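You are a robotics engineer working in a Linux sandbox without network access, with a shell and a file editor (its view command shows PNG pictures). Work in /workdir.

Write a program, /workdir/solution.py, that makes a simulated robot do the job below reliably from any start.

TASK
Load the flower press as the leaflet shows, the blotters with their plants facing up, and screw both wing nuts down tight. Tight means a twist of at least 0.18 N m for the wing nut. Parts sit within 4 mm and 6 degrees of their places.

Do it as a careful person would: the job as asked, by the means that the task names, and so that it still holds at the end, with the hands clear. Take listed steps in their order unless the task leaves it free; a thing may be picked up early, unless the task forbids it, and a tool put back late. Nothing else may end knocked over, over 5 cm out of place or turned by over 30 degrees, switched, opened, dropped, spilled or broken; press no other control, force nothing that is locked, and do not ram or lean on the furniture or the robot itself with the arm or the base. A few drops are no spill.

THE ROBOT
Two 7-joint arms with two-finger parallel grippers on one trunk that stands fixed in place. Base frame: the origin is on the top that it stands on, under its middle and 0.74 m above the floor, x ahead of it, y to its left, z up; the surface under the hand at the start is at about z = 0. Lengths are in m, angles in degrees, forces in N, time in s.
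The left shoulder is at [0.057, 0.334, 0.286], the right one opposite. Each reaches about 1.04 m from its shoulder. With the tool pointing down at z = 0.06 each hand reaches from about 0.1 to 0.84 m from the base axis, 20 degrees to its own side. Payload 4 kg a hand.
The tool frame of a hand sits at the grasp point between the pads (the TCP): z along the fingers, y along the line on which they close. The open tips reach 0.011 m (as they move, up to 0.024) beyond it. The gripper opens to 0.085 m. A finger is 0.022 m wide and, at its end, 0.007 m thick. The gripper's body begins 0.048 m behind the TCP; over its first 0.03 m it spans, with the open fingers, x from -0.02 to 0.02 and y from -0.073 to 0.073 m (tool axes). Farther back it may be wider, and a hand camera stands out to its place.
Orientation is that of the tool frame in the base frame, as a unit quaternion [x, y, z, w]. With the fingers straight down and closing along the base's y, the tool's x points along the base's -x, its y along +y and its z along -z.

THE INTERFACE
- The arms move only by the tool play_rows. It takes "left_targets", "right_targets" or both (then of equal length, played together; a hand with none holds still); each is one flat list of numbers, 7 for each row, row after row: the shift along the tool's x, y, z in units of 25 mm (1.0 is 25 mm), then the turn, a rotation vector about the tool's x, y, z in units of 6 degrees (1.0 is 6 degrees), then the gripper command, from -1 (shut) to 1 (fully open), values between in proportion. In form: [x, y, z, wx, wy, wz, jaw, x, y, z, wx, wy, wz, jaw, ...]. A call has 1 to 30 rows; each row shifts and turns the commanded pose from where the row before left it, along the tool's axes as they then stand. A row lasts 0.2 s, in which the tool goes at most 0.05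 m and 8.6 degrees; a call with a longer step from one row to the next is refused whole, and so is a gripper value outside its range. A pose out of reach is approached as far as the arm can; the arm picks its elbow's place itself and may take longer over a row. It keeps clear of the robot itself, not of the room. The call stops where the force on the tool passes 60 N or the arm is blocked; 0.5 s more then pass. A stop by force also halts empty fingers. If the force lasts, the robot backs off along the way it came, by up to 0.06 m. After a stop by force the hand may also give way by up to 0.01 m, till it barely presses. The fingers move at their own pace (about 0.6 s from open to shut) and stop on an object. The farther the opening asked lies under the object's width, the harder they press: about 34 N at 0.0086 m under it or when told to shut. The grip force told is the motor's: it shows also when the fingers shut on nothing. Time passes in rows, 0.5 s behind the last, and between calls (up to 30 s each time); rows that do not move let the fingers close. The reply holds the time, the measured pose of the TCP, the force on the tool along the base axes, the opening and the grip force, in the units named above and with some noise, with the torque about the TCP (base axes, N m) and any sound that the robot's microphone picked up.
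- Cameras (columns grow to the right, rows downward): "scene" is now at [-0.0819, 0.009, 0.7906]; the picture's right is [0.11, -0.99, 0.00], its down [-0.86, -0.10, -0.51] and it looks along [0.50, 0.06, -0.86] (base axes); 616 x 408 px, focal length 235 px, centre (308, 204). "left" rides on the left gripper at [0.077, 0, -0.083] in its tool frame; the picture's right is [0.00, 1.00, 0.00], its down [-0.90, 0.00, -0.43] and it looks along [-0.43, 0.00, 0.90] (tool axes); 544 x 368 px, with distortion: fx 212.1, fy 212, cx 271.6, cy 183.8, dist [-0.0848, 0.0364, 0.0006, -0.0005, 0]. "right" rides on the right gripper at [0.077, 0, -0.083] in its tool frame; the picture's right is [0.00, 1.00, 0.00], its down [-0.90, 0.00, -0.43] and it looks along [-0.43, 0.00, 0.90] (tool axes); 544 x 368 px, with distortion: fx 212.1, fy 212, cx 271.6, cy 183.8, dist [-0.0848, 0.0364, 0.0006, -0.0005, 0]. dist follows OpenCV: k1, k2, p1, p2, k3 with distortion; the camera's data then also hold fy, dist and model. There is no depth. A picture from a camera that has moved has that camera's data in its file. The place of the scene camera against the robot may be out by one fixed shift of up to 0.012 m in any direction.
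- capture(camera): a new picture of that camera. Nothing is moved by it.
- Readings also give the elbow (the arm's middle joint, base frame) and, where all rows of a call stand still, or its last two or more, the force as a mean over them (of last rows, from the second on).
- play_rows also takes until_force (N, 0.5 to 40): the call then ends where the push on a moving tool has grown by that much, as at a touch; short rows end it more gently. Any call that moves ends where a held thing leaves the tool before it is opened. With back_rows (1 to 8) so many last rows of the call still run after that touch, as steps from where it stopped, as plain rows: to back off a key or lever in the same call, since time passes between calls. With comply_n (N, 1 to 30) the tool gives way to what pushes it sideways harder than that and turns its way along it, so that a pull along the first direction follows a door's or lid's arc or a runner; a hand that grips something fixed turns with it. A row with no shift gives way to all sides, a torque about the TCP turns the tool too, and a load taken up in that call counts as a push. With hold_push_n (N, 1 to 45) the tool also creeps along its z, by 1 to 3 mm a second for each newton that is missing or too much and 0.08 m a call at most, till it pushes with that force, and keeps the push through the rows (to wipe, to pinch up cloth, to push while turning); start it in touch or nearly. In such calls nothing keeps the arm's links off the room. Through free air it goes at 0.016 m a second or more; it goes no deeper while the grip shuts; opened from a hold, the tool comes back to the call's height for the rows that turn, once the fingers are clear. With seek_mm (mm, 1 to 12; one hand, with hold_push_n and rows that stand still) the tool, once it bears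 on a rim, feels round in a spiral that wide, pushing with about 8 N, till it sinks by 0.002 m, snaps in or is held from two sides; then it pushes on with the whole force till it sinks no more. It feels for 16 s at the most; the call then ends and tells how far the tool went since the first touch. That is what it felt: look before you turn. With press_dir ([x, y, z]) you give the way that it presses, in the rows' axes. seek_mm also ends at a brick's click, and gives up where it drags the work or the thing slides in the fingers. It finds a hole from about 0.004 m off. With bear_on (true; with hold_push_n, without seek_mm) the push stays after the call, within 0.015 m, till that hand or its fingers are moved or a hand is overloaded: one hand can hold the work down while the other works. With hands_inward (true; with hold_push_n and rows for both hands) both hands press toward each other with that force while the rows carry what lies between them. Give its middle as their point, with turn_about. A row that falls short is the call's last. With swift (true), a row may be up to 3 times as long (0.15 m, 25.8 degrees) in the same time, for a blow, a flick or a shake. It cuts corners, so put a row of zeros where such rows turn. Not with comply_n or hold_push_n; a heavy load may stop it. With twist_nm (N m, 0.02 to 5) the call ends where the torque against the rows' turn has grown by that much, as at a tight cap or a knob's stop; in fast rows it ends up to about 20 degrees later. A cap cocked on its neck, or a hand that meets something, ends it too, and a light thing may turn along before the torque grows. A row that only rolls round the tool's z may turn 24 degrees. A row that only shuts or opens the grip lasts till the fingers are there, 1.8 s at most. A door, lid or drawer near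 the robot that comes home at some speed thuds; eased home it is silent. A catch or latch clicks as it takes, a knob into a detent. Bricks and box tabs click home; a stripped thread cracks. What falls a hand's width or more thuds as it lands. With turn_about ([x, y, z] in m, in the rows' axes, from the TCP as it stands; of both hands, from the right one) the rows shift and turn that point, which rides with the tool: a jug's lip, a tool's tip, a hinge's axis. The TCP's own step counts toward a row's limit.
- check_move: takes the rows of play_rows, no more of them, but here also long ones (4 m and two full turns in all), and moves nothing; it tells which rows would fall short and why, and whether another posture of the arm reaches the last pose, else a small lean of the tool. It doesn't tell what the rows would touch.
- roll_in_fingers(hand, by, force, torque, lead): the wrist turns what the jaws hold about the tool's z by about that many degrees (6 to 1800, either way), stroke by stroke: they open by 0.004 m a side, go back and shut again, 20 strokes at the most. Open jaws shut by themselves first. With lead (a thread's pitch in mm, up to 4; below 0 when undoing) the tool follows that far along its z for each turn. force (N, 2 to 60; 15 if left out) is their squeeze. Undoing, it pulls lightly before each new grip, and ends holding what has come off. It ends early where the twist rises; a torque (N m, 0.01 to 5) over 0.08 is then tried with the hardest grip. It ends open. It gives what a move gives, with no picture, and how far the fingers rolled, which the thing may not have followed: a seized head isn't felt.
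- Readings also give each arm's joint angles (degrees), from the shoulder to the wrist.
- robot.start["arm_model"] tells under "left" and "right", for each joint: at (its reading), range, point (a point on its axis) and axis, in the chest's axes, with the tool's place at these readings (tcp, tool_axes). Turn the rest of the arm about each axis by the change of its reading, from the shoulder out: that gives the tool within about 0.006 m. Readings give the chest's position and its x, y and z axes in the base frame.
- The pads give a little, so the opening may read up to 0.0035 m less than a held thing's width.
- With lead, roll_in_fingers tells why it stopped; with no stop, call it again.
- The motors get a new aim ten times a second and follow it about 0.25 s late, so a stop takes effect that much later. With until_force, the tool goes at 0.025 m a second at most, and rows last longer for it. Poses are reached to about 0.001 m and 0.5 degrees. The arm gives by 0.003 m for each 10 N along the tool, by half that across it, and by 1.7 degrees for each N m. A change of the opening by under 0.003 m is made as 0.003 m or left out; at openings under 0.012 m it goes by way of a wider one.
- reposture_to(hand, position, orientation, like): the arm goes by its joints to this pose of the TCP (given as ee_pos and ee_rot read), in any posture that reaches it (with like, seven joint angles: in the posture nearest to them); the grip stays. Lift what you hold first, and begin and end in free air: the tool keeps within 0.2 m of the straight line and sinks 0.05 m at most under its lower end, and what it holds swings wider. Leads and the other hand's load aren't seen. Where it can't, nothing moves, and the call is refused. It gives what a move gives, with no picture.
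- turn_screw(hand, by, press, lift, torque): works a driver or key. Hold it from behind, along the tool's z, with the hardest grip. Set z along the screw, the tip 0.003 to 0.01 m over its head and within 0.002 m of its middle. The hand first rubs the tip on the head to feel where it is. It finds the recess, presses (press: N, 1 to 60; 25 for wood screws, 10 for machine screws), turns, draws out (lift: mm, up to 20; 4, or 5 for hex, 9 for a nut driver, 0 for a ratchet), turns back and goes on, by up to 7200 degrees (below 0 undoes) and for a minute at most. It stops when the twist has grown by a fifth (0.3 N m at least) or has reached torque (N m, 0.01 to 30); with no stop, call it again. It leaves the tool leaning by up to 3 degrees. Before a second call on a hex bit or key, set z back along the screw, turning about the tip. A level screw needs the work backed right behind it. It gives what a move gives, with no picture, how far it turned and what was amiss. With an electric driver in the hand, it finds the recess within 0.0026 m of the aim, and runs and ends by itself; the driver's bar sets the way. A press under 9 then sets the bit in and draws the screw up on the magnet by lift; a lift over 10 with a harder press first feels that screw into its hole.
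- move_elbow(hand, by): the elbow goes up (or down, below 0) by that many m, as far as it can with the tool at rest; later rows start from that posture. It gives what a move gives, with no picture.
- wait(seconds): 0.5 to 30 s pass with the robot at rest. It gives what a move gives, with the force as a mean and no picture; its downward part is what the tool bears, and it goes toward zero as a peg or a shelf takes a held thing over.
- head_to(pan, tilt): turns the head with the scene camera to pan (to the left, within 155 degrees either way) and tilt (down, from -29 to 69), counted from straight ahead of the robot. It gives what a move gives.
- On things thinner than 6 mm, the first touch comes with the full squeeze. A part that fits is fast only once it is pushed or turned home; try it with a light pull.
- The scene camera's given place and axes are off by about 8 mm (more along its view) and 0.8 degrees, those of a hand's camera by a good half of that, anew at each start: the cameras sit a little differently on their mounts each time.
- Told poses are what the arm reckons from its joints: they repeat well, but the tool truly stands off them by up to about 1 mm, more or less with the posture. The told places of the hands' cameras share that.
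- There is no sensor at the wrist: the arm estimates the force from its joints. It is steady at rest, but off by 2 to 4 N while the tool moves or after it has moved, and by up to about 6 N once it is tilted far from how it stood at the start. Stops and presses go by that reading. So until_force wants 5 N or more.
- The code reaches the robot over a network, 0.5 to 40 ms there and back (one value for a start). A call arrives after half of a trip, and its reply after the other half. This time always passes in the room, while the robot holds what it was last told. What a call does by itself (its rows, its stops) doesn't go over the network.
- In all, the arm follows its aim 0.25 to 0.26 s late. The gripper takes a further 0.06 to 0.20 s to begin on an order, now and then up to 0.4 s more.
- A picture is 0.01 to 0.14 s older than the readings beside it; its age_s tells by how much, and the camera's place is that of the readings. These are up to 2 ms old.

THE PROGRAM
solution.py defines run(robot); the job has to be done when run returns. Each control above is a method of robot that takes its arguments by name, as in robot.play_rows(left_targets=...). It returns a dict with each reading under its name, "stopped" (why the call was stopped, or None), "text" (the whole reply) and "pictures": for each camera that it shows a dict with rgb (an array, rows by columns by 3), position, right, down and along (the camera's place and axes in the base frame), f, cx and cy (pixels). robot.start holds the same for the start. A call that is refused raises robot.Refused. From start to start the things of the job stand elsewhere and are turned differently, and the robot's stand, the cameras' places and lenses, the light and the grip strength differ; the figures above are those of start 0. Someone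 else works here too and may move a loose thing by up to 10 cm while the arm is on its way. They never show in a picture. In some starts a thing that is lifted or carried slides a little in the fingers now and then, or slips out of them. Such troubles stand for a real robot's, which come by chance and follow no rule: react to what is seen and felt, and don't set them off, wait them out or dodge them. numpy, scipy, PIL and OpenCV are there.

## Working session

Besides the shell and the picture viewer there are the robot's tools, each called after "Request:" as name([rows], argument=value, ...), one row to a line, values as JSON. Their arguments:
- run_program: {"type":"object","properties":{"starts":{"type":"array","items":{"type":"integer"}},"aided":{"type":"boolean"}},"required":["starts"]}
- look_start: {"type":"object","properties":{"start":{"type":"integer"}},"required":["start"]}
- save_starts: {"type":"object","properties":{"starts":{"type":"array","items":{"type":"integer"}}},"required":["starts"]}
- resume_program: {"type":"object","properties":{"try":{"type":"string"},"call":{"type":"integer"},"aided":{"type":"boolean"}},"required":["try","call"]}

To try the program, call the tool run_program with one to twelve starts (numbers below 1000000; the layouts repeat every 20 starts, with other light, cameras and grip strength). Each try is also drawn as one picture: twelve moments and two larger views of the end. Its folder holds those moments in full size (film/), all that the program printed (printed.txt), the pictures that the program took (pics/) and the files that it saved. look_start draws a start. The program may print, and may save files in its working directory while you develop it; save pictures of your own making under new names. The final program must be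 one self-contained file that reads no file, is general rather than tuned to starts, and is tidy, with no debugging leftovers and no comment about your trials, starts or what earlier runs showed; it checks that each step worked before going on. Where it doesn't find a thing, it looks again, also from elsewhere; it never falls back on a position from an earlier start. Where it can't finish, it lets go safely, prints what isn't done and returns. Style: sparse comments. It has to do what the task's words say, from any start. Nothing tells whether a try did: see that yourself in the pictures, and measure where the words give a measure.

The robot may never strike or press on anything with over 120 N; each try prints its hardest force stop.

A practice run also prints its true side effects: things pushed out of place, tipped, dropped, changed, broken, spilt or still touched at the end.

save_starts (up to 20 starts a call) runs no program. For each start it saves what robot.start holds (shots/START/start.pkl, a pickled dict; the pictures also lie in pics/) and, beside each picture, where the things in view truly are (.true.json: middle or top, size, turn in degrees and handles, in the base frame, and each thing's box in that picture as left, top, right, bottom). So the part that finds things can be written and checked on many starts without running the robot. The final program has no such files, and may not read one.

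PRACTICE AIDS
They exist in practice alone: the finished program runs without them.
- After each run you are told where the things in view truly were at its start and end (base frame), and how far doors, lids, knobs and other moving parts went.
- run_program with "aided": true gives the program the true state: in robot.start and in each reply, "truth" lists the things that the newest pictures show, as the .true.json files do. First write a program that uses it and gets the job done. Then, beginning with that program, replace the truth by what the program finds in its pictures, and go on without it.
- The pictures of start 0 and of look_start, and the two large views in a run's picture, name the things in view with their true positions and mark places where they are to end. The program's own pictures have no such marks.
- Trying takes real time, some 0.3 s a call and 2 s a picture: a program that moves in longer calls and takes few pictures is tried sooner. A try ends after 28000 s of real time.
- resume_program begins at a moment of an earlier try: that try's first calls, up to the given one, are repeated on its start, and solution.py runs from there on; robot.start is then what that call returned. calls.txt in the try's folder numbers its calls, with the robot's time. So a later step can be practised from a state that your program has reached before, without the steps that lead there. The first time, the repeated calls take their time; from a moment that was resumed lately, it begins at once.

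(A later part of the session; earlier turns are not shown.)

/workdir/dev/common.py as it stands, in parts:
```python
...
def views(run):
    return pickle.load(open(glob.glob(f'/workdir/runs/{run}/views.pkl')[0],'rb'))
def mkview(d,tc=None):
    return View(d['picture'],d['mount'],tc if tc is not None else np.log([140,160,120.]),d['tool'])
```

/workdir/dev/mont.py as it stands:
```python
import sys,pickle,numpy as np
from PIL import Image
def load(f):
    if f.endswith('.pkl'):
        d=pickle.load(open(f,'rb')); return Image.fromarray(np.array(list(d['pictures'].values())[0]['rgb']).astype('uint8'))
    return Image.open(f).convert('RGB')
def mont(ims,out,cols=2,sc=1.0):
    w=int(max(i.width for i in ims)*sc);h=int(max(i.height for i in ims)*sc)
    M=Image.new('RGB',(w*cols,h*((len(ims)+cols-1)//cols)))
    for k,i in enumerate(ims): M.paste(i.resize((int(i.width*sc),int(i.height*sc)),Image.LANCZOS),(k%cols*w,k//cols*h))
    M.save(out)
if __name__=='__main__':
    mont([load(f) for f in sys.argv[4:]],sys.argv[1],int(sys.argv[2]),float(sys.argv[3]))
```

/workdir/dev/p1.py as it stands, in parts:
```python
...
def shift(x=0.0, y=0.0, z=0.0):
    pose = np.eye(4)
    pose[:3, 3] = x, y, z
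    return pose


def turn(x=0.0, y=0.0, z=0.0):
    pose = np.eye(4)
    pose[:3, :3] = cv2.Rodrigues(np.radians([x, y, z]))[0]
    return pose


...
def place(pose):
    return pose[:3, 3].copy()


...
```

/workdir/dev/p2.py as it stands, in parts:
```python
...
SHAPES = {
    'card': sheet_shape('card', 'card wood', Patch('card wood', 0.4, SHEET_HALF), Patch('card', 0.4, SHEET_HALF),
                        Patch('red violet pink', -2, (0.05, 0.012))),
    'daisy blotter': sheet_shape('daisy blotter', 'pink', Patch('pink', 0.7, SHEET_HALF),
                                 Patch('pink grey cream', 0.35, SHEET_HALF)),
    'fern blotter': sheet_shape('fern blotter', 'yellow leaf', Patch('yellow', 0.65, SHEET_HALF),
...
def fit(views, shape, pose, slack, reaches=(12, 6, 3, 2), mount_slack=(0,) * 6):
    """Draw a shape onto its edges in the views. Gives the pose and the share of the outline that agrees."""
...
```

```bash
cd /workdir/dev && cat p1.py p2.py
```

```text
"""Load the flower press (card, daisy, card, fern, card, top board) and tighten both wing nuts.

Poses are 4x4 matrices in the base frame, lengths are in m and angles in degrees.
A sheet's frame lies on its upper face, a nut's on its foot, the press's on the table.
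"""
from contextlib import suppress
from dataclasses import dataclass, replace
from itertools import chain, product

import cv2
import numpy as np
from scipy.spatial import ConvexHull
from scipy.spatial.transform import Rotation

LAYERS = ('card', 'daisy blotter', 'card', 'fern blotter', 'card', 'top board')
THICKNESS = {'card': 0.004, 'daisy blotter': 0.003, 'fern blotter': 0.003, 'top board': 0.012}
SHEET_HALF = (0.085, 0.027)
HOLE_RADIUS = 0.0043
FRAME_HALF = (0.11, 0.05)
REST_TOP = 0.014
FRAME_TOP = 0.017
STACK_TOP = FRAME_TOP + sum(THICKNESS[kind] for kind in LAYERS)
BOLT_X = 0.070
BOLT_TOP = 0.059
THREAD_START = 0.053  # of the foot of a nut that has just been set on
LEAFLET = (0.21, 0.0965, 0.265)  # half width, half depth and height of the folded card
HUB_WIDTH = 0.012
WING_SPAN = 0.033
ROUND_WINGS = 0.044  # an opening at which the fingers can turn round a nut
PITCH = 0.001
OPEN = 0.085
WRIST = 0.3095  # from the wrist's centre to the TCP
NECK_RADIUS = 0.072  # within it the robot's neck overhangs the table


class Setback(Exception):
    """A step did not work; it may be tried again."""


# ---------------------------------------------------------------- geometry

def shift(x=0.0, y=0.0, z=0.0):
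    pose = np.eye(4)
    pose[:3, 3] = x, y, z
    return pose


def turn(x=0.0, y=0.0, z=0.0):
    pose = np.eye(4)
    pose[:3, :3] = cv2.Rodrigues(np.radians([x, y, z]))[0]
    return pose


def nudge(six):
    """A small motion: three shifts in mm and a rotation vector."""
    return shift(*np.asarray(six[:3]) / 1000) @ turn(*six[3:6])


def rotation_of(pose):
    return Rotation.from_matrix(pose[:3, :3]).as_rotvec(degrees=True)


def inverse(pose):
    return np.linalg.inv(pose)


def place(pose):
    return pose[:3, 3].copy()


def apply(pose, points):
    return np.asarray(points, float) @ pose[:3, :3].T + pose[:3, 3]


def bearing(vector):
    return np.degrees(np.arctan2(vector[1], vector[0]))


def tilt_of(pose):
    return np.degrees(np.arccos(np.clip(pose[2, 2], -1, 1)))


def wrap(angle, period=360):
    return (angle + period / 2) % period - period / 2


def apart(a, b):
    return np.hypot(*(a[:2, 3] - b[:2, 3]))


def ramp(values, zero, one):
    return np.clip((values - zero) / (one - zero), 0, 1)


def pointing_down(position, yaw, lean=0.0):
    """A tool pose with the camera's side towards yaw; a positive lean raises the camera."""
    return shift(*position) @ turn(z=yaw) @ turn(x=180) @ turn(y=lean)


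def swing_and_yaw(tool):
    """Split a tool's orientation into its swing off the vertical and its yaw."""
    axis = np.cross([0, 0, -1], tool[:3, 2])
    sine = np.linalg.norm(axis)
    swing = axis / max(sine, 1e-9) * np.degrees(np.arctan2(sine, -tool[2, 2]))
    return swing, bearing((turn(*-swing) @ tool)[:, 0])


def tip_reach(gap):
    """How far the fingertips stand beyond the TCP; they swing on 57 mm links."""
    return np.sqrt(0.0571 ** 2 - (gap / 2 - 0.0059) ** 2) - 0.0328


def fingertips(gap):
    return np.array([(x, side * (gap / 2 + y), tip_reach(gap))
                     for x in (-0.011, 0, 0.011) for side in (-1, 1) for y in (0.001, 0.007)])


def finger_backs(gap):
    """Where the fingers thicken, just behind their tips."""
    return np.array([(x, side * (gap / 2 + 0.013), tip_reach(gap) - 0.008)
                     for x in np.linspace(-0.011, 0.011, 5) for side in (-1, 1)])


def hand_outline(gap):
    """Points on the outside of the gripper, its camera and the wrist."""
    tip, knuckle = tip_reach(gap), 0.062 + 0.13 * gap
    corners = [(0.011, gap / 2 + 0.007, tip), (0.014, gap / 2 + 0.022, tip - 0.04),
               (0.02, knuckle, -0.048), (0.02, knuckle, -0.08)]
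    corners += [(x, y, z) for z in (-0.1, -0.15, -0.2, -0.25, -0.31)
                for x, y in ((0.045, 0.019), (0.019, 0.045))]
    points = [(a * x, b * y, z) for x, y, z in corners for a in (-1, 1) for b in (-1, 1)]
    points += [(x, b * y, z) for b in (-1, 1) for x, y, z in
               ((0.06, 0.025, -0.08), (0.098, 0.025, -0.07), (0.11, 0.025, -0.1), (0.09, 0.05, -0.16))]
    return np.array(points)


HAND_BODY = np.array([(x, part * y, z) for x, y, z in hand_outline(OPEN) if z < -0.04 for part in (0, 1)])


# ---------------------------------------------------------------- seeing

# Against the table: log red/green, log blue/green and log brightness; then leeway in hue and deepest shade.
COLOURS = {
    'table': (0.0, 0.0, 0.0, 0.04, 0.9),
    'card': (0.385, -0.15, -0.05, 0.05, 0.6),
    'wood': (0.29, -0.07, 0.2, 0.05, 0.75),
    'pink': (0.50, 0.31, 0.07, 0.07, 0.45),
    'yellow': (0.21, -0.25, 0.38, 0.05, 0.3),
    'leaf': (-0.1, -0.35, -0.1, 0.1, 0.3),
    'red': (1.05, 0.05, -0.7, 0.2, 0.3),
    'violet': (0.50, 0.70, -0.5, 0.17, 0.3),
    'blue': (-0.15, 0.42, -0.1, 0.08, 0.6),
    'cream': (0.19, 0.08, 0.1, 0.035, 0.6),
    'grey': (0.16, 0.2, 0.2, 0.04, 1.05),
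    'brass': (0.40, -0.7, -0.3, 0.17, 0.75),
}


def box(half_x, half_y, low, high):
    return np.array(list(product((-half_x, half_x), (-half_y, half_y), (low, high))))


def disc(radius, heights, x=0.0, y=0.0):
    return np.array([(x + radius * np.cos(angle), y + radius * np.sin(angle), z)
                     for angle in np.radians(range(0, 360, 20)) for z in heights])


def square_grid(half, cell):
    steps = np.arange(-round(half / cell), round(half / cell) + 1) * cell
    return np.dstack(np.meshgrid(steps, steps, 0))


def sample(image, pixels, outside=0.0):
    return cv2.remap(image, pixels.astype(np.float32), None, cv2.INTER_LINEAR, borderValue=outside)


@dataclass
class Patch:
    """Part of a look from above: the band from near to far round a rectangle, and what its colours count."""
    colours: str
    weight: float
    half: tuple
    near: float = -1.0
    far: float = 0.0
    centre: tuple = (0.0, 0.0)

    def kernel(self, points):
        out = np.abs(points[..., :2] - self.centre) - self.half
        distance = np.linalg.norm(np.maximum(out, 0), axis=-1) + np.minimum(out.max(axis=-1), 0)
        inside = (distance > self.near) & (distance <= self.far)
        return self.weight * inside / inside.sum()


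@dataclass
class Shape:
    colours: str
    height: float  # at which the pattern is looked for
    pattern: list
    parts: list  # convex bodies, given by their corners
    marks: list = ()  # holes and screw heads
    period: int = 180  # of the pattern, when turned


def sheet_shape(kind, colours, *pattern):
    around = [Patch(colours, -0.7, SHEET_HALF, 0.004, 0.014), Patch('table', 0.3, SHEET_HALF, 0.004, 0.02)]
    return Shape(colours, 0.018, [*pattern, *around], [box(*SHEET_HALF, -THICKNESS[kind], 0)],
                 [disc(HOLE_RADIUS, [0], x) for x in (-BOLT_X, BOLT_X)])


WING = np.array([(x, y, z) for y in (-1.5, 1.5) for x, z in
                 ((5, 2), (14, 7.5), (16.5, 11.5), (16, 16), (12.5, 18), (9, 16), (5, 10))]) / 1000
ON_ITS_SIDE = shift(0, 0.0063, 0.009) @ turn(x=115)  # a nut that rests on its rim and both wings
STAND = np.vstack([box(*LEAFLET[:2], 0, 0), box(LEAFLET[0], 0, 0, LEAFLET[2]) + (0, 0.055, 0)])
SHAPES = {
    'card': sheet_shape('card', 'card wood', Patch('card wood', 0.4, SHEET_HALF), Patch('card', 0.4, SHEET_HALF),
                        Patch('red violet pink', -2, (0.05, 0.012))),
    'daisy blotter': sheet_shape('daisy blotter', 'pink', Patch('pink', 0.7, SHEET_HALF),
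                                 Patch('pink grey cream', 0.35, SHEET_HALF)),
    'fern blotter': sheet_shape('fern blotter', 'yellow leaf', Patch('yellow', 0.65, SHEET_HALF),
                                Patch('yellow wood cream', 0.25, SHEET_HALF), Patch('leaf', 1.0, (0.05, 0.018)),
                                Patch('red violet', -2, (0.05, 0.012))),
    'top board': sheet_shape(
        'top board', 'wood card', Patch('wood', 0.5, SHEET_HALF), Patch('table blue', -1, (0.08, 0.022)),
        Patch('violet pink grey cream', 0.4, (0, 0), far=0.013),
        *(Patch('red pink brass', 0.25, (0, 0), far=0.013, centre=(x, 0)) for x in (-0.037, 0.037)),
        *(Patch('pink grey blue table', -0.5, (0.01, 0.022), centre=(x, 0)) for x in (-BOLT_X, BOLT_X))),
    'press': Shape('wood card', 0.01,
                   [Patch('wood card', 0.8, FRAME_HALF), Patch('wood card', -0.7, FRAME_HALF, 0.004, 0.016),
                    Patch('table pink', -1, FRAME_HALF), Patch('table', 0.3, FRAME_HALF, 0.004, 0.016)],
                   [box(*FRAME_HALF, 0, 0.005), box(0.102, 0.042, 0.005, 0.0135)],
                   [disc(0.003, [0.0148], x, y) for x in (-0.09, 0.09) for y in (-0.0345, 0.0345)]),
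    'wing nut': Shape('brass yellow', 0.007,
                      [Patch('brass yellow', 0.8, (0, 0), far=0.009), Patch('table', -0.4, (0, 0), far=0.009),
                       Patch('brass yellow leaf red violet pink', -2, (0, 0), 0.02, 0.03),
                       Patch('red violet pink grey', -1.5, (0, 0), far=0.016),
                       Patch('table', 0.4, (0, 0), 0.018, 0.028)],
                      [disc(0.009, [0, 0.002]), disc(0.0062, [0, 0.01]), WING, WING * (-1, 1, 1)], period=1),
    'leaflet': Shape('cream grey', 0.0,
                     [Patch('cream grey', 0.4, (0.2, 0.04), centre=(0, 0.045 - LEAFLET[1])),
                      Patch('card wood red violet brass', 0.6, (0.17, 0.025), centre=(0, 0.05 - LEAFLET[1])),
                      Patch('table', 0.6, (0.21, 0.01), centre=(0, -0.012 - LEAFLET[1])),
                      Patch('table', -1, (0.21, 0.02), centre=(0, 0.022 - LEAFLET[1]))],
                     [box(*LEAFLET[:2], 0, 0.002)], period=360),
}
NUT_ON_BOARD = replace(SHAPES['wing nut'], height=STACK_TOP + 0.007, pattern=[Patch('brass', 1, (0, 0), far=0.009)])


def camera_pose(picture):
    pose = shift(*picture['position'])
    pose[:3, :3] = np.transpose([picture[axis] for axis in ('right', 'down', 'along')])
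    return pose


class View:
    """One picture with its camera."""

    def __init__(self, picture, mount=np.eye(4), table_colour=None, tool=None):
        self.told, self.mount, self.tool = camera_pose(picture), mount, tool
        self.focal = np.array([picture['f'], picture.get('fy', picture['f'])])
        self.centre = np.array([picture['cx'], picture['cy']])
        self.distortion = picture.get('dist', np.zeros(5))
        self.rgb = cv2.GaussianBlur(np.asarray(picture['rgb'], np.float32), (0, 0), 0.6)
        self.logs = np.log(self.rgb + 8)
        red, green, blue = np.moveaxis(self.logs, 2, 0)
        table = (2 * green - red - blue > 0.2) & (np.abs(red - blue - 0.13) < 0.24) & (green > 4.2)
        self.table_colour = np.median(self.logs[table], axis=0) if table.mean() > 0.02 else table_colour
        if self.table_colour is None:
            raise Setback('the table is not in view')
        self.allowance = 0.15 * ramp(np.exp(self.table_colour[1]), 203, 243)  # for colours that are washed out
        self.hidden = np.zeros(green.shape, np.float32) if tool is None else self.fingers()
        self.shares = self.classify()

    def fingers(self):
        dark = (self.logs.max(axis=2) < self.table_colour[1] - 0.65).astype(np.uint8)
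        _, labels = cv2.connectedComponents(cv2.morphologyEx(dark, cv2.MORPH_OPEN, np.ones((7, 7))))
        return cv2.dilate(np.isin(labels, labels[-1][labels[-1] > 0]).astype(np.float32), np.ones((11, 11)))

    def slopes(self, points):
        local = apply(inverse(self.told @ self.mount), points)
        return local[..., :2] / np.maximum(local[..., 2:], 0.005)

    def blank(self, points):
        """Disregard the colours inside the silhouette of these points."""
        mask = np.ones_like(self.hidden)
        cv2.fillConvexPoly(mask, cv2.convexHull(self.project(points).clip(-9000, 9000).astype(np.int32)), 0)
        self.shares = {name: share * mask for name, share in self.shares.items()}

    def project(self, points):
        slopes = self.slopes(points)
        k1, k2, p1, p2, k3 = self.distortion
        r2 = np.minimum((slopes ** 2).sum(axis=-1, keepdims=True), 4)
        scale = 1 + r2 * (k1 + r2 * (k2 + r2 * k3)) + 2 * slopes @ [[p2], [p1]]
        return (slopes * scale + r2 * (p2, p1)) * self.focal + self.centre

    def classify(self):
        """Each colour's share in each pixel, allowing for shade and overexposure."""
        odds = {}
        for name, (red, blue, light, leeway, deepest) in COLOURS.items():
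            metric = ((np.eye(3) - 1 / 3) / leeway + 1.3).astype(np.float32)
            pixels = np.moveaxis(self.logs @ metric, 2, 0).copy()
            shades = np.arange(-deepest, 0.16, 0.15)[:, None]
            tones = np.minimum(self.table_colour + (red, 0, blue) + light + shades, np.log(263)) @ metric
            miss = np.min([((pixels - tone[:, None, None]) ** 2).sum(axis=0) for tone in np.float32(tones)], axis=0)
            odds[name] = np.exp(-miss / 2) / leeway ** 2
        total = sum(odds.values()) + 2
        return {name: odd / total for name, odd in odds.items()}

    def like(self, colours):
        return sum(self.shares[name] for name in colours.split())

    def scan(self, shape, around, radius, least=0.54):
        """Level poses near a place where the picture shows the shape's pattern, best first."""
        size = max(np.hypot(*np.abs(patch.centre) + patch.half) + patch.far for patch in shape.pattern)
        ground = square_grid(radius + size, size / 22) + (*place(around)[:2], shape.height)
        pixels, stencil = self.project(ground), square_grid(size, size / 22)
        maps = [sample(self.like(patch.colours), pixels) for patch in shape.pattern]
        yaws = range(0, shape.period, 6)
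        scores = np.array([sum(cv2.filter2D(image, -1, patch.kernel(apply(turn(z=-yaw), stencil)))
                               for image, patch in zip(maps, shape.pattern)) for yaw in yaws])
        best = scores.max(axis=0) * (np.linalg.norm((ground - place(around))[..., :2], axis=2) < radius)
        found, extent = [], 1.7 * np.vstack(shape.parts).max(axis=0)[:2]
        while best.max() > least - self.allowance and len(found) < 5:
            row, column = np.unravel_index(best.argmax(), best.shape)
            found.append(shift(*ground[row, column, :2]) @ turn(z=yaws[scores[:, row, column].argmax()]))
            best[(np.abs(apply(inverse(found[-1]), ground)[..., :2]) < extent).all(axis=2)] = 0
        return found

    def matches(self, kind, pose):
        """Whether a sheet in this pose has the colours of this kind, with its picture facing up."""
        stencil = square_grid(SHEET_HALF[0], 0.002)
        pixels = self.project(apply(pose, stencil))
        score = sum((sample(self.like(patch.colours), pixels) * patch.kernel(stencil)).sum()
                    for patch in SHAPES[kind].pattern if patch.near < 0)
        hues = sample(self.logs, self.project(apply(pose, stencil * (0.5, 0.2, 0)))) @ (1, -1, 0)
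        return score > 0.52 - self.allowance and (kind == 'card' or hues.std() > 0.03)

    def share(self, colours, points):
        return sample(self.like(colours), self.project(points).reshape(1, -1, 2)).mean()

    def clutter(self, points):
        """The share of these points that are seen against something other than bare table."""
        return self.share('card wood pink yellow red brass cream', points)

    def finger_middle(self):
        """How far to the side of the tool's axis the slit between the shut fingers is seen."""
        across = np.linspace(-0.003, 0.003, 121)
        lines = [[(0.011, y, z) for y in across] for z in np.arange(0.005, 0.02, 0.001)]
        shade = sample(self.logs[..., 1], self.project(apply(self.tool, lines))).mean(axis=0)
        return np.average(across, weights=shade <= (shade.min() + np.median(shade)) / 2)

    def outline(self, pose, parts):
        """Points on the silhouette of the parts, with their outward normals in the picture."""
        hulls = [ConvexHull(self.slopes(apply(pose, part)) * self.focal, qhull_options='QJ') for part in parts]
        points, normals = [], []
        for part, hull in zip(parts, hulls):
            order = np.r_[hull.vertices, hull.vertices[0]]
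            sides = np.diff(hull.points[order], axis=0)
            lengths = np.linalg.norm(sides, axis=1, keepdims=True)
            run = np.r_[0, np.cumsum(lengths)]
            count = int(np.clip(run[-1] / 2.5, 14, 240))
            index = np.interp((np.arange(count) + 0.5) / count * run[-1], run, np.arange(len(run)))
            side = index.astype(int)
            points.append(part[order[side]] + (index - side)[:, None] * np.diff(part[order], axis=0)[side])
            normals.append(sides[side, ::-1] * (1, -1) / lengths[side])
        points, normals = np.vstack(points), np.vstack(normals)
        shown = sample(self.hidden, self.project(apply(pose, points))[None], 1)[0] == 0
        flat = self.slopes(apply(pose, points)) * self.focal
        for hull in hulls:
            shown &= (flat @ hull.equations[:, :2].T + hull.equations[:, 2]).max(axis=1) > -0.1
        return points[shown], normals[shown]

    def edges(self, pose, parts, reach, colours=None):
        """Where the outline truly runs: at the border of the colours, or else at the sharpest edge."""
        points, normals = self.outline(pose, parts)
        if not len(points):
            return points, normals, normals, 0
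        pixels = self.project(apply(pose, points))
        steps = np.arange(-reach - 3, reach + 3.1, 0.5)
        lines = pixels[:, None] + steps[:, None] * normals[:, None]
        if colours:
            kernel = np.array([[1, 2, 3, 3, 2, 0, -2, -3, -3, -2, -1]]) / 11
            strength = cv2.filter2D(sample(self.like(colours), lines), -1, kernel) / 0.3
        else:
            profile = sample(self.rgb, lines)
            strength = np.linalg.norm(np.gradient(profile, axis=1), axis=2) / 2.5
        strength = strength[:, 6:-6] * (sample(self.hidden, lines, 1)[:, 6:-6] == 0)
        peak = np.argmax(strength * (1 - 0.4 * (steps[6:-6] / reach) ** 2), axis=1).clip(1, strength.shape[1] - 2)
        before, at, after = (strength[np.arange(len(peak)), peak + i] for i in (-1, 0, 1))
        vertex = (after - before) / np.maximum(2 * at - before - after, 1e-6) / 4
        offset = steps[6 + peak] + vertex.clip(-0.5, 0.5)
        found = at > 1
        return points[found], normals[found], (pixels + offset[:, None] * normals)[found], len(points)


EDGE_INSET = 0.3  # px by which a body's edge shows inside its true outline

# How far a fit may move a thing: three shifts in mm and three turns.
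LEVEL = (30, 30, 0, 0, 0, 20)
FREE = (30, 30, 10, 10, 5, 20)
GRIPPED = (10, 1, 3, 0.5, 5, 1)
STACKED = (2, 2, 2, 1, 1, 1)
THREADED = (0.3, 0.3, 10, 0, 0, 20)


def fit(views, shape, pose, slack, reaches=(12, 6, 3, 2), mount_slack=(0,) * 6):
    """Draw a shape onto its edges in the views. Gives the pose and the share of the outline that agrees."""
    slack = np.r_[slack, mount_slack]
    free, mount = np.flatnonzero(slack), views[0].mount

    def unpack(values):
        change = np.zeros(12)
        change[free] = values * slack[free]
        if any(mount_slack):
            for view in views:
                view.mount = mount @ nudge(change[6:])
        return pose @ nudge(change[:6])

    def misses(values):
        moved = unpack(values)
        return np.concatenate([((view.project(apply(moved, points)) - seen) * normals).sum(axis=1) - inset
                               for view, inset, (points, normals, seen, _) in found])

    values = np.zeros(len(free))
    for reach in np.repeat(reaches, 2):
        moved, fine = unpack(values), reach <= 3
        colours = None if fine else shape.colours
        found = [(view, EDGE_INSET, view.edges(moved, shape.parts, reach, colours)) for view in views]
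        if fine and shape.marks:
            found += [(view, 0, view.edges(moved, shape.marks, reach)) for view in views]
        miss = misses(values)
        slope = np.array([misses(values + step) - miss for step in np.eye(len(free)) / 1000]) * 1000
        change, prior = np.zeros(len(free)), np.eye(len(free)) * reach / 2
        for _ in range(8):
            weighted = slope / (1 + ((miss + change @ slope) * 5 / reach) ** 2)
            change = -np.linalg.solve(weighted @ slope.T + prior, weighted @ miss + prior @ values)
        values += change
    weights = np.concatenate([np.full(len(points), 1 / max(count, 14)) for _, _, (points, _, _, count) in found])
    return unpack(values), weights @ (np.abs(misses(values)) < 0.4 * reaches[-1]) / len(found)


def best_of(fits):
    return max(fits, key=lambda result: result[1], default=(None, 0))


def shows(view, kind, due, slack, aside, above):
    """Whether the view shows a sheet with its holes this near to where they are due."""
    pose, agreement = fit([view], SHAPES[kind], due, slack, (3, 2))
    holes = [(-BOLT_X, 0, 0), (BOLT_X, 0, 0)]
    drift = (apply(pose, holes) - apply(due, holes)) / (aside, aside, above)
    return agreement > 0.45 and np.linalg.norm(drift, axis=1).max() < 1


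def shows_threaded(view, kind, press, height):
    """Whether a sheet at this height covers the stack to its corners, with both bolts standing out of it."""
    due = press @ shift(z=height)
    tips = [view.share('grey cream', apply(press @ shift(x, 0, BOLT_TOP), square_grid(0.002, 0.0005)))
            for x in (-BOLT_X, BOLT_X)]
    card = [view.share('card', apply(due @ shift(x, y), square_grid(0.006, 0.002)))
            for x in (-BOLT_X, BOLT_X) for y in (-0.016, 0.016)]
    covers = view.matches(kind, due) and np.ptp(card) < 0.55
    return covers and min(tips) > 0.2 and shows(view, kind, due, STACKED, 0.004, 0.008)


def leaflet_behind(view, press):
    for spot in view.scan(SHAPES['leaflet'], press, 0.4, 0.7):
        if (apply(inverse(spot), [place(press), (0, 0, 0)])[:, 1] < (-0.14, -0.3)).all():
            return fit([view], SHAPES['leaflet'], spot, LEVEL, (12, 8, 4))[0]
    return None


def sheet_fits(view, kind, spot):
    shape, eye = SHAPES[kind], place(view.told)
    for height in np.add((0, REST_TOP, 0.028, 0.045), THICKNESS[kind]):
        towards = (eye - place(spot)) * (height - shape.height) / (eye[2] - shape.height)
        guess = shift(*towards[:2], height) @ spot
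        yield fit([view], shape, guess, FREE)
        yield fit([view], shape, fit([view], shape, guess, LEVEL, (6, 3))[0], FREE, (3, 2))


def askew_fits(view, kind, near):
    """Fits by edges alone, for a sheet that leans on something or lies on its own colour."""
    plain = replace(SHAPES[kind], colours=None)
    for six in product((-16, 0, 16), (-10, 0, 10), [0], (-30, 0, 30), (-14, 0, 14), (-8, 0, 8)):
        yield fit([view], plain, near @ nudge(six), FREE, (8, 4, 3, 2))


def nut_fits(view, kind, spot):
    upright, ground = SHAPES[kind], shift(*place(spot)[:2], STACK_TOP if spot[2, 3] > STACK_TOP / 2 else 0)
    fits = [fit([view], shape, ground @ turn(z=yaw), LEVEL, (6, 4, 2))
            for shape in (upright, replace(upright, colours=None)) for yaw in range(0, 180, 36)]
    if best_of(fits)[1] < 0.85:
        fallen = replace(upright, parts=[apply(ON_ITS_SIDE, part) for part in upright.parts])
        for yaw in range(0, 360, 30):
            pose, agreement = fit([view], fallen, ground @ turn(z=yaw), LEVEL, (6, 4, 2))
            fits.append((pose @ ON_ITS_SIDE, agreement))
    return fits


def locate(view, kind, near):
    """The pose of the thing of this kind that lies nearest to a place, and how well its outline agrees."""
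    def likely(result):
        pose, agreement = result
        if kind not in THICKNESS:
            return agreement > 0.6
        lowest = apply(pose, shape.parts[0])[:, 2].min()
        return agreement > 0.5 and -0.005 < lowest < BOLT_TOP + 0.005 and view.matches(kind, pose)

    shape = SHAPES[kind]
    usual, thorough = (sheet_fits, askew_fits) if kind in THICKNESS else (nut_fits, nut_fits)
    pose, agreement = None, 0
    for spot in sorted(view.scan(shape, near, 0.15), key=lambda spot: apart(spot, near)):
        pose, agreement = best_of(filter(likely, usual(view, kind, spot)))
        if agreement:
            break
    close = agreement and apart(pose, near) < 0.06
    if agreement < 0.8 or not close:
        other = best_of(filter(likely, thorough(view, kind, pose if close else near)))
        if other[1] > (agreement if close else 0.7):
            return other
    return pose, agreement
```

```bash
cd /workdir/dev && cat dbg.py; cat mkres.sh; cat slide.py; cat resume.py; cat probe.py | head -60; cat L S T; ls ../runs | tail -20
```

```text
# ================= development logging (not part of the final program)
import pickle as _pk, time as _time, traceback as _tb
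np.set_printoptions(precision=2, suppress=True, linewidth=200)
_log = open('log.txt', 'w'); _S = dict(n=0, t=0, truth=[], pics=[])
def _six(p): return np.r_[place(p) * 1000, rotation_of(p)]
def _L(*a): print('%6.1f' % _S['t'], *a, file=_log, flush=True)
def _pp(p): return None if p is None else '(%.1f %.1f %.1f yaw %.1f tilt %.1f)' % (*place(p) * 1000, bearing(p[:, 0]), tilt_of(p))
def _tp(p): return '(%.1f %.1f %.1f yaw %.1f lean %.1f)' % (*place(p) * 1000, swing_and_yaw(p)[1], 180 - tilt_of(p))
def _wrap(owner, name, before=None, after=None):
    g = owner is None; f = globals()[name] if g else getattr(owner, name)
    def w(*a, **k):
        if before: before(*a, **k)
        try: r = f(*a, **k)
        except Setback as e: _L('  SETBACK in', name, e); raise
        if after: after(r, *a, **k)
        return r
    globals().__setitem__(name, w) if g else setattr(owner, name, w)
class _Robot:
    def __init__(s, r): s.r = r; s.start = r.start; s.Refused = r.Refused
    def __getattr__(s, n):
        def f(**k):
            r = getattr(s.r, n)(**k); _S['n'] += 1; _S['t'] = r.get('t', _S['t'])
            if r.get('truth'): _S['truth'] = r['truth']
            if r.get('stopped') or (n != 'move_elbow' and 'out of reach' in r.get('text', '')) or 'fall short' in r.get('text', '') or any(w in r.get('text', '') for w in ('sound', 'thud', 'crack', 'hear')) or n == 'reposture_to':
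                _L('   call', _S['n'], n, r.get('stopped'), '|', ' '.join(l for l in r['text'].split('\n') if not l.startswith(('left_', 'right_', 'chest', 'head', 't:')))[:330])
            if n == 'capture': _S['last'] = r['pictures'][k['camera']]
            return r
        return f
def _saw(r, v, picture, mount=np.eye(4), table_colour=None, tool=None):
    v.number = len(_S['pics']); _S['pics'].append(dict(picture=picture, mount=mount, tool=tool, truth=_S['truth'], call=_S['n']))
def _near(p):
    T = [t for t in _S['truth'] if 'rest' not in t['name'] and 'bottom' not in t['name']]
    if p is None or not T: return ''
    t = min(T, key=lambda t: np.linalg.norm(t['centre'] - place(p))); return 'TRUE %s %s yaw %s tilt %s z %s' % (t['name'], t['centre'] , t['yaw'], t['tilt'], t['foot_top_z'])
_wrap(View, '__init__', after=_saw)
_wrap(Arm, 'look', after=lambda v, a: _L('  look', v.number, a.side, _tp(a.pose), 'gap', a.gap, 'j', a.read('joint angles'), 'call', _S['n'], _near(a.pose @ shift(z=0.018)) if a.opening == 0 and a.press is not None else ''))
_wrap(Arm, 'lower', after=lambda r, a, g, *k: _L('  lower', r, _tp(a.pose), 'miss', _six(inverse(g) @ a.pose), 'F', a.read('wrist_force')))
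_wrap(Arm, 'grip', after=lambda r, a, o: _S.get('quiet') or _L('  grip %.4f' % o, a.gap, a.read('gripper_force')))
_wrap(Arm, 'play', after=lambda r, a, p, **k: 'twist_nm' in k and _L('  stroke', r, 'roll %.0f z %.1f' % (a.roll(a.pose), a.pose[2, 3] * 1000), 'gap', a.gap, 'grip', a.read('gripper_force'), 'M', a.read('moment'), 'F', a.read('wrist_force'), 'j', a.read('joint angles')))
_wrap(None, 'locate', after=lambda r, v, k, *a: _L('  locate', k, _pp(r[0]), 'q %.2f' % r[1], _near(r[0])))
_wrap(None, 'fit', after=lambda r, v, s, p, *a, **k: (_S.__setitem__('fit', (r, v, s, p)), s is SHAPES['press'] and _S.__setitem__('pq', round(r[1], 2))))
_wrap(Job, 'calibrate', after=lambda r, j, a: _L('calibrated', a.side, _S.get('pq'), _pp(a.press), _six(a.mount), 'leaflet', _pp(j.room.leaflet)))
_wrap(Job, 'choose', after=lambda c, j, k, p, *a: _L('  choose', c.arm.side, 'for', _pp(p), 'grasp', _tp(c.source), 'roll %.0f' % c.arm.roll(c.source), 'give roll %.0f' % c.arm.roll(c.target @ c.hold.tool), 'cost %.1f' % c.hold.cost, type(c.hold).__name__))
_wrap(Job, 'reseat', before=lambda j: _S.__setitem__('seat', j.carry.seat), after=lambda r, j: _L('  reseat', _six(inverse(_S['seat']) @ j.carry.seat), _near(j.carry.arm.pose @ j.carry.seat)))
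_wrap(None, 'shows', after=lambda r, v, k, d, *a: _L('  shows', r, 'q %.2f' % _S['fit'][0][1], _six(inverse(d) @ _S['fit'][0][0])))
_wrap(Job, 'grasp', after=lambda r, j, c, p: _L('  grasp', c.kind, r, 'q %.2f' % _S['fit'][0][1], _six(inverse(p) @ _S['fit'][0][0])))
_wrap(View, 'share', after=lambda r, *a: _S.__setitem__('share', r))
_wrap(Job, 'nut_height', after=lambda r, *a: _L('  nut_height %.1f q %.2f' % (r * 1000, _S['fit'][0][1])))
_wrap(View, 'finger_middle', after=lambda r, v: _L('  middle %.2f' % (r * 1000)))
_wrap(Job, 'on_top', after=lambda r, j, k: _L('  on_top', k, r, 'q %.2f' % _S['fit'][0][1]))
_wrap(Job, 'attempt', before=lambda j, s, *w: _L('STEP', *w, 'call', _S['n']))
_wrap(Job, 'spot_nut_on_press', after=lambda r, j: _L('  spot_nuts', j.wings, _pp(j.astray), [(t['centre'], t['yaw'], t['tilt']) for t in _S['truth'] if t['name'] == 'wing nut']))
_wrap(Job, 'set_down', before=lambda j: _L('  set_down', _pp(j.carry.target)))
_wrap(Arm, 'draw_out', after=lambda r, a: r[:3, 3].any() and _L('  draw_out', _six(r), a.read('wrist_force')))
_wrap(Job, 'let_go', before=lambda j: j.carry.kind == 'wing nut' and _L('  nut_release', _pp(j.carry.arm.pose @ j.carry.seat), 'due', _pp(j.carry.target), j.carry.arm.read('wrist_force')))
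_wrap(Job, 'has_caught', after=lambda r, j: _L('  has_caught', r, [(t['centre'], t['tilt']) for t in _S['truth'] if t['name'] == 'press top board']))
_wrap(Job, 'back_off', before=lambda j: _L('BACK OFF'))
for _n in ('lay', 'screw', 'take'): _wrap(Job, _n)
_run = run
def run(robot):
    try: _run(_Robot(robot))
    except Exception: _L(_tb.format_exc()); print(_tb.format_exc()[-900:])
    _pk.dump(_S['pics'], open('views.pkl', 'wb')); print('t', _S['t'], 'calls', _S['n'], 'pics', len(_S['pics']))
#!/bin/bash
# mkres.sh layout steps_done
cd /workdir/dev; ./build.sh && cat resume.py >> ../solution.py && python3 -c "
import pickle,json,numpy as np
S=pickle.load(open('/workdir/shots/$1/start.pkl','rb')); print('false = False; START =',json.dumps({k:S[k] for k in('arm_model','chest position')},default=lambda a:np.asarray(a).tolist()))" >> ../solution.py; echo "DONE = $2" >> ../solution.py

# first try at each nut: a miss; afterwards: a nut that sits 4.5 mm lower in the fingers than reckoned
_f0 = Job.fetch
def _fetch(j, k, t):
    c = _f0(j, k, t)
    if j.setbacks == 0: c.target = c.target @ shift(0.003, 0.0035); _L('CHAOS miss')
    else: c.seat = c.seat @ shift(z=0.0048); _L('CHAOS slide')
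    return c
Job.fetch = _fetch

_lay0, _screw0 = Job.lay, Job.screw
_R = dict(n=0)
def _lay(j, k):
    if j.level < FRAME_TOP + sum(THICKNESS[x] for x in LAYERS[:DONE]) - 1e-6: j.level += THICKNESS[k]
    else: _lay0(j, k)
def _screw(j, s):
    if DONE > 6 and s < 0: j.wings[s] = 0
    else: _screw0(j, s)
Job.lay, Job.screw = _lay, _screw
Job.tighten = lambda j, s: None
_run2 = run
def run(robot):
    class R:
        Refused = robot.Refused
        start = {**START, **{k: v for k, v in robot.wait(seconds=0.5).items() if k != 'pictures'}}
        start['pictures'] = {c: robot.capture(camera=c)['pictures'][c] for c in ('left', 'right')}
        def __getattr__(s, n): return getattr(robot, n)
    SHAPES['press'].pattern[0].colours += ' red violet yellow'; SHAPES['press'].pattern[2].colours = 'table'
    _run2(R())

def run(robot):
    import re
    job = Job(robot); job.use(None)
    arm = job.arms[1]; arm.opening = 0.04
    arm.travel(pointing_down((0.22, 0.0, 0.12), 0))
    rs = np.arange(0.17, 0.04, -0.01)
    for az in (-30, 0, 30, 60, 85):
        out = []
        for rel, lean in ((0, 0), (0, -20), (0, -40), (45, 0), (90, 0), (-45, 0), (-90, 0)):
            P = [by_tips(apply(turn(z=az), (r, 0, 0.003)), az + rel, lean, 0.04) for r in rs]
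            pre = arm.route(shift(z=0.07) @ P[0]); pre = pre[::-(len(pre) // 14 + 1)][::-1]
            t = robot.check_move(**arm.rows(pre + P))['text']
            m = re.search(r'short: row ([\d, ]+)', t)
            bad = [int(x) - 1 - len(pre) for x in m[1].split(',')] if m else []
            s = ''.join({(0, 0): '.', (1, 0): 'R', (0, 1): 'm', (1, 1): 'x'}[int(i in bad), int(arm.clearance([p], 0.04) < 0.002 or arm.reach_margin(p) < 0)] for i, p in enumerate(P))
            out.append(f"{rel}/{lean} {s} {re.search(r'row .*?: (.{14})', t)[1] if m else ''}")
        print(az, '; '.join(out))
    print(t)
#!/bin/bash
# L run pattern [width]
grep -hE "$2" /workdir/runs/$1/log.txt | sed -E 's/ j \[[^]]*\]//; s/corrugated |press top //; s/ +/ /g' | cut -c1-${3:-190}
#!/bin/bash
# S run t0 t1 [width]
awk -v a=$2 -v b=$3 '$1>=a && $1<=b' /workdir/runs/$1/log.txt | sed -E 's/corrugated |press top //; s/ +/ /g; s/the force on the tool changed by as much.*/FORCE/; s/the torque grew by.*/TWIST/' | ( [ -z "$J" ] && sed -E 's/ j \[[^]]*\]//' || cat ) | cut -c1-${4:-200}
#!/usr/bin/env python3
# T prefix : per try, the last stroke of each nut, failed checks and retries
import sys,glob,re
for d in sorted(glob.glob(f'/workdir/runs/{sys.argv[1]}*/log.txt')):
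    L=open(d).read().split('\n'); out=[]; last=None
    for l in L:
        if ' stroke ' in l: last=l
        if 'nut_height' in l and 'SETBACK' not in l and last:
            out.append('Mz %s z %s'%(re.search(r'M \[[^,]*, [^,]*, ([^\]]*)\]',last)[1],l.split()[2])); last=None
    c=lambda p:sum(bool(re.search(p,l)) for l in L)
    print(d.split('/')[-2],'; '.join(out),'| grasp-',c('grasp .* False'),'lower-',c('lower False'),'shows-',c('shows False'),'locate-',c('locate .* None'),'left',c('left the tool'),'setb',c('BACK OFF'),'thud',c('thud'))
039_start17
040_start17
041_start1012
042_start1011
043_start1022
043_start1023
043_start1024
043_start1025
043_start1027
043_start1030
043_start1031
043_start1032
043_start1033
043_start1035
043_start1038
043_start1039
044_start1022
045_start1022
046_start1022
047_start1022
```

```bash
cd /workdir/dev && cat common.py && cat multi.py && ./L 046_start1022 'look|CHAOS|has_caught|nut_release|choose' 170 | head -70
```

```text
import sys,pickle,json,glob,numpy as np,cv2
sys.path.insert(0,'/workdir/dev')
from mont import mont
from PIL import Image, ImageDraw
def proj(p,pts):
    R=np.array([p['right'],p['down'],p['along']]); c=(np.array(pts,float).reshape(-1,3)-p['position'])@R.T
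    K=np.array([[p['f'],0,p['cx']],[0,p.get('fy',p['f']),p['cy']],[0,0,1]])
    return cv2.projectPoints(c,np.zeros(3),np.zeros(3),K,np.array(p.get('dist',[0]*5),float))[0].reshape(-1,2),c[:,2]
def data(s): return pickle.load(open(f'/workdir/runs/011_start{s}/data.pkl','rb'))
STARTS=(0,2,9,10,13,18)
exec(open('/workdir/dev/p1.py').read()+'\n'+open('/workdir/dev/p2.py').read())
np.set_printoptions(precision=2,suppress=True,linewidth=170)
KIND={'corrugated card':'card','daisy blotter':'daisy blotter','fern blotter':'fern blotter','press top board':'top board','wing nut':'wing nut','press bottom board':'press','flower press leaflet':'leaflet'}
def tpose(t):
    k=KIND[t['name']]; z=t['centre'][2]+THICKNESS[k]/2 if k in THICKNESS else 0
    if k in THICKNESS and t['tilt']==0: z=t['foot_top_z'][1]
    return shift(*t['centre'][:2],z)@turn(z=t['yaw'])
def six(p): return np.r_[place(p)*1000,rotation_of(p)]
def draw(view,items,sc=3,crop=None,label=''):
    im=cv2.resize(view.rgb.clip(0,255).astype('uint8'),None,fx=sc,fy=sc,interpolation=cv2.INTER_CUBIC); allp=[]
    for pose,parts in items:
        if not len(parts): continue
        pts,n=view.outline(pose,parts); px=(view.project(apply(pose,pts))+.5)*sc-.5; allp+=list(px)
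        for p in px: cv2.circle(im,(int(round(p[0])),int(round(p[1]))),1,(0,0,255),-1)
    im=Image.fromarray(im)
    if crop and allp:
        c=(np.min(allp,0)+np.max(allp,0))/2; im=im.crop((c[0]-crop[0]/2,c[1]-crop[1]/2,c[0]+crop[0]/2,c[1]+crop[1]/2))
    ImageDraw.Draw(im).text((5,5),label,fill=(255,0,0))
    return im
def views(run):
    return pickle.load(open(glob.glob(f'/workdir/runs/{run}/views.pkl')[0],'rb'))
def mkview(d,tc=None):
    return View(d['picture'],d['mount'],tc if tc is not None else np.log([140,160,120.]),d['tool'])
from common import *
cols=int(sys.argv[1]); sc=float(sys.argv[2]); b=eval(sys.argv[3]); ims=[]; C={}
for a in sys.argv[4:]:
    if '_' in a: run=a; V=views(run); continue
    im=Image.fromarray(np.array(V[int(a)]['picture']['rgb']).astype('uint8')).crop(b); ImageDraw.Draw(im).text((2,2),run[-2:]+':'+a,fill=(255,0,0)); ims.append(im)
mont(ims,'/tmp/m.png',cols,sc)
 495.6 look 1 left (322.8 55.0 129.2 yaw -169.7 lean 0.3) gap 0.0 call 19 
 500.5 look 2 left (381.6 6.0 159.4 yaw -89.8 lean 0.3) gap 0.0 call 24 
 505.6 look 3 left (322.6 -42.9 159.5 yaw -9.9 lean 0.2) gap 0.0 call 29 
 511.8 look 4 left (285.0 23.3 128.9 yaw 70.0 lean 0.3) gap 0.0 call 34 
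 535.9 look 5 right (283.2 -8.4 129.5 yaw -68.5 lean 0.2) gap 0.0 call 48 
 541.7 look 6 right (318.9 58.0 160.0 yaw 11.5 lean 0.1) gap 0.0 call 53 
 547.4 look 7 right (379.2 10.5 160.1 yaw 91.8 lean 0.1) gap 0.0 call 58 
 552.7 look 8 right (322.6 -39.6 130.1 yaw 171.4 lean 0.2) gap 0.0 call 63 
 566.0 choose left for (184.4 -118.3 0.0 yaw 41.3 tilt 0.0) grasp (184.4 -118.3 27.3 yaw -138.7 lean 0.0) roll -64 give roll -5 cost 0.0 Hold
 581.4 look 9 left (184.3 -118.2 71.1 yaw -138.5 lean 0.3) gap 0.0851 call 77 
 581.4 choose left for (178.0 -120.6 0.0 yaw 97.4 tilt 0.0) grasp (178.0 -120.6 27.3 yaw -82.6 lean 0.0) roll -7 give roll -5 cost 0.0 Hold
 586.9 look 10 left (178.3 -120.4 71.6 yaw -82.5 lean 0.3) gap 0.0851 call 83 
 586.9 choose left for (177.9 -120.4 0.0 yaw 95.2 tilt 0.0) grasp (177.9 -120.4 27.3 yaw -84.8 lean 0.0) roll -9 give roll -5 cost 0.0 Hold
 591.6 look 11 left (177.8 -120.4 51.7 yaw -84.8 lean 0.4) gap 0.0245 call 90 
 596.9 CHAOS miss
 614.5 look 12 left (326.5 -60.7 85.2 yaw -60.3 lean 0.4) gap 0.0124 call 111 TRUE wing nut [0.326, -0.06, 0.068] yaw 122.0 tilt 0 z [0.059, 0.077]
 617.5 look 13 left (326.3 -61.0 90.9 yaw -60.4 lean 0.3) gap 0.0124 call 114 TRUE wing nut [0.326, -0.06, 0.073] yaw 122.0 tilt 0 z [0.064, 0.082]
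 617.5 has_caught False [([0.331, 0.011, 0.041], 0)]
 624.3 nut_release (178.2 -120.5 1.1 yaw 95.3 tilt 0.5) due (325.6 -59.5 53.0 yaw 119.7 tilt 0.0) [-0.3, 0.4, 2.2]
 634.9 look 14 left (329.9 9.0 130.0 yaw -90.0 lean 0.2) gap 0.0851 call 126 
 634.9 choose left for (178.2 -120.5 0.0 yaw 95.3 tilt 0.0) grasp (178.2 -120.5 27.3 yaw -84.7 lean 0.0) roll -9 give roll -5 cost 0.0 Hold
 639.7 look 15 left (178.3 -121.3 72.0 yaw -84.6 lean 0.1) gap 0.0851 call 132 
 639.7 choose left for (178.2 -120.0 0.0 yaw 96.4 tilt 0.0) grasp (178.2 -120.0 27.3 yaw -83.6 lean 0.0) roll -8 give roll -5 cost 0.0 Hold
 644.5 look 16 left (178.3 -120.4 52.0 yaw -83.4 lean 0.1) gap 0.0239 call 139 
 649.5 CHAOS slide
 667.1 look 17 left (330.2 -60.4 80.0 yaw -60.0 lean 0.2) gap 0.0124 call 160 TRUE wing nut [0.33, -0.06, 0.062] yaw 121.0 tilt 0 z [0.053, 0.071]
 669.9 look 18 left (329.8 -59.4 85.3 yaw -60.0 lean 0.4) gap 0.0124 call 163 TRUE wing nut [0.33, -0.059, 0.067] yaw 121.0 tilt 2 z [0.057, 0.076]
 669.9 has_caught False [([0.331, 0.011, 0.044], 2)]
 684.3 look 19 left (330.3 -59.6 87.0 yaw -60.0 lean 0.5) gap 0.0124 call 179 TRUE wing nut [0.33, -0.059, 0.07] yaw 121.0 tilt 3 z [0.06, 0.08]
 687.8 look 20 left (330.0 -59.4 87.3 yaw -59.9 lean 0.6) gap 0.0124 call 182 TRUE wing nut [0.33, -0.059, 0.07] yaw 121.0 tilt 3 z [0.06, 0.08]
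 687.8 has_caught False [([0.33, 0.011, 0.045], 3)]
 702.2 look 21 left (330.6 -63.4 87.1 yaw -60.4 lean 0.3) gap 0.0124 call 198 TRUE wing nut [0.331, -0.063, 0.07] yaw 121.0 tilt 3 z [0.06, 0.08]
 705.8 look 22 left (330.5 -63.7 87.4 yaw -60.5 lean 0.3) gap 0.0124 call 201 TRUE wing nut [0.331, -0.063, 0.07] yaw 121.0 tilt 3 z [0.06, 0.08]
 705.8 has_caught False [([0.331, 0.007, 0.045], 3)]
 720.2 look 23 left (329.7 -61.3 87.1 yaw -60.1 lean 0.5) gap 0.0124 call 217 TRUE wing nut [0.33, -0.061, 0.07] yaw 122.0 tilt 3 z [0.06, 0.08]
 723.8 look 24 left (329.4 -61.1 87.3 yaw -59.7 lean 0.6) gap 0.0124 call 220 TRUE wing nut [0.33, -0.061, 0.07] yaw 122.0 tilt 3 z [0.06, 0.08]
 723.8 has_caught False [([0.33, 0.009, 0.045], 3)]
 738.2 look 25 left (330.6 -61.2 86.9 yaw -60.5 lean 0.5) gap 0.0124 call 236 TRUE wing nut [0.331, -0.061, 0.07] yaw 122.0 tilt 3 z [0.06, 0.08]
 741.6 look 26 left (330.6 -61.0 87.1 yaw -60.7 lean 0.4) gap 0.0124 call 239 TRUE wing nut [0.331, -0.061, 0.07] yaw 122.0 tilt 3 z [0.06, 0.08]
 741.6 has_caught False [([0.331, 0.01, 0.045], 3)]
 756.2 look 27 left (330.2 -61.3 87.4 yaw -60.1 lean 0.5) gap 0.0124 call 255 TRUE wing nut [0.33, -0.061, 0.07] yaw 122.0 tilt 3 z [0.06, 0.08]
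 758.6 look 28 left (330.5 -61.2 91.7 yaw -60.1 lean 0.6) gap 0.0124 call 258 TRUE wing nut [0.33, -0.061, 0.074] yaw 123.0 tilt 5 z [0.064, 0.084]
 760.0 has_caught True [([0.331, 0.009, 0.045], 3)]
 760.0 nut_release (330.1 -62.0 65.0 yaw 119.5 tilt 0.5) due (330.1 -60.4 53.0 yaw 119.7 tilt 0.0) [0.5, -1.6, 3.5]
 778.7 choose right for (90.3 128.5 0.0 yaw -26.3 tilt 0.0) grasp (90.3 128.5 27.3 yaw 153.7 lean 0.0) roll 67 give roll 3 cost 0.0 Hold
 794.9 look 29 right (90.3 128.4 72.2 yaw 153.8 lean 0.4) gap 0.0848 call 276 
 794.9 choose right for (86.0 134.5 0.0 yaw 84.2 tilt 0.0) grasp (86.0 134.5 27.3 yaw 84.2 lean 0.0) roll -3 give roll 3 cost 0.0 Hold
 800.4 look 30 right (86.1 134.5 72.0 yaw 84.1 lean 0.2) gap 0.0848 call 282 
 800.4 choose right for (86.7 135.2 0.0 yaw 82.0 tilt 0.0) grasp (86.7 135.2 27.3 yaw 82.0 lean 0.0) roll -5 give roll 3 cost 0.0 Hold
 805.1 look 31 right (87.0 135.1 51.8 yaw 82.1 lean 0.2) gap 0.0245 call 289 
 810.2 CHAOS miss
 826.1 look 32 right (329.5 86.5 85.6 yaw 60.2 lean 0.6) gap 0.0124 call 307 TRUE wing nut [0.33, 0.086, 0.067] yaw 61.0 tilt 9 z [0.056, 0.079]
 828.9 look 33 right (329.5 86.5 91.2 yaw 60.2 lean 0.1) gap 0.0124 call 310 TRUE wing nut [0.33, 0.086, 0.073] yaw 61.0 tilt 9 z [0.062, 0.085]
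 828.9 has_caught False [([0.331, 0.009, 0.045], 3)]
 836.3 nut_release (86.8 135.8 0.8 yaw 81.9 tilt 0.2) due (328.6 84.2 53.0 yaw 60.1 tilt 0.0) [-0.2, -2.2, -2.0]
 847.3 look 34 right (330.3 9.9 130.0 yaw 90.0 lean 0.3) gap 0.0851 call 322 
 847.3 choose right for (86.8 135.8 0.0 yaw 81.9 tilt 0.0) grasp (86.8 135.8 27.3 yaw 81.9 lean 0.0) roll -5 give roll 3 cost 0.0 Hold
 852.4 look 35 right (86.7 136.7 72.7 yaw 81.9 lean 0.2) gap 0.0851 call 328 
 852.4 choose right for (87.1 134.4 0.0 yaw 82.6 tilt 0.0) grasp (87.1 134.4 27.3 yaw 82.6 lean 0.0) roll -4 give roll 3 cost 0.0 Hold
 859.4 look 36 right (87.5 134.3 52.4 yaw 82.3 lean 0.2) gap 0.0236 call 338 
 864.5 CHAOS slide
 882.7 look 37 right (330.3 80.6 80.4 yaw 60.1 lean 0.2) gap 0.0124 call 359 TRUE wing nut [0.33, 0.08, 0.062] yaw 61.0 tilt 3 z [0.052, 0.072]
 885.6 look 38 right (329.8 80.2 86.1 yaw 60.1 lean 0.1) gap 0.0124 call 362 TRUE wing nut [0.33, 0.079, 0.068] yaw 61.0 tilt 1 z [0.059, 0.077]
 887.0 has_caught True [([0.331, 0.009, 0.045], 3)]
 887.0 nut_release (329.9 79.6 58.3 yaw 60.4 tilt 0.1) due (330.2 79.8 53.0 yaw 60.1 tilt 0.0) [-0.5, 0.2, -1.8]
```

```bash
cd /workdir/dev && cat > t_foot.py <<'E'
from common import *
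V=views(sys.argv[1])
for i in map(int,sys.argv[2:]):
    d=V[i]; v=mkview(d)
    t=min([t for t in d['truth'] if t['name']=='wing nut'],key=lambda t:np.linalg.norm(np.array(t['centre'])-place(v.tool)))
    due=v.tool@shift(z=0.0273)@turn(x=180)
    out=[]
    for dz in (4,2,0,-2,-4):
        p,q=fit([v],SHAPES['wing nut'],due@shift(z=dz/1000),(1,1,3,0,0,3),(3,2))
        out.append('%.1f/%.2f'%(p[2,3]*1000,q))
    print(i,t['foot_top_z'],t['tilt'],'reck %.1f'%(due[2,3]*1000),*out)
E
python3 t_foot.py 046_start1022 12 13 17 18 19 21 25 32 33 37 38; python3 multi.py 4 3 '(200,170,345,300)' 046_start1022 12 17 32 37
```

```text
12 [0.059, 0.077] 0 reck 57.9 59.4/0.75 58.8/0.69 58.4/0.69 57.9/0.75 57.3/0.75
13 [0.064, 0.082] 0 reck 63.6 65.9/0.63 64.5/0.72 64.1/0.71 63.3/0.78 62.6/0.68
17 [0.053, 0.071] 0 reck 52.7 53.7/0.71 52.8/0.71 52.6/0.72 51.3/0.69 50.9/0.75
18 [0.057, 0.076] 2 reck 58.0 58.9/0.67 58.1/0.74 57.8/0.75 57.3/0.73 56.3/0.73
19 [0.06, 0.08] 3 reck 59.7 60.8/0.65 60.5/0.67 60.2/0.67 59.7/0.78 56.8/0.61
21 [0.06, 0.08] 3 reck 59.8 61.9/0.63 60.7/0.63 60.5/0.73 60.1/0.74 56.8/0.60
25 [0.06, 0.08] 3 reck 59.6 61.6/0.65 61.5/0.65 60.2/0.63 59.5/0.70 56.6/0.58
32 [0.056, 0.079] 9 reck 58.3 60.4/0.63 59.5/0.63 59.3/0.63 58.8/0.69 54.2/0.71
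33 [0.062, 0.085] 9 reck 63.9 66.0/0.67 65.2/0.67 64.8/0.71 61.8/0.59 61.7/0.62
37 [0.052, 0.072] 3 reck 53.1 55.1/0.65 53.9/0.67 53.8/0.61 52.8/0.67 48.9/0.70
38 [0.059, 0.077] 1 reck 58.8 61.2/0.73 60.8/0.71 59.4/0.69 57.5/0.64 54.9/0.66
```

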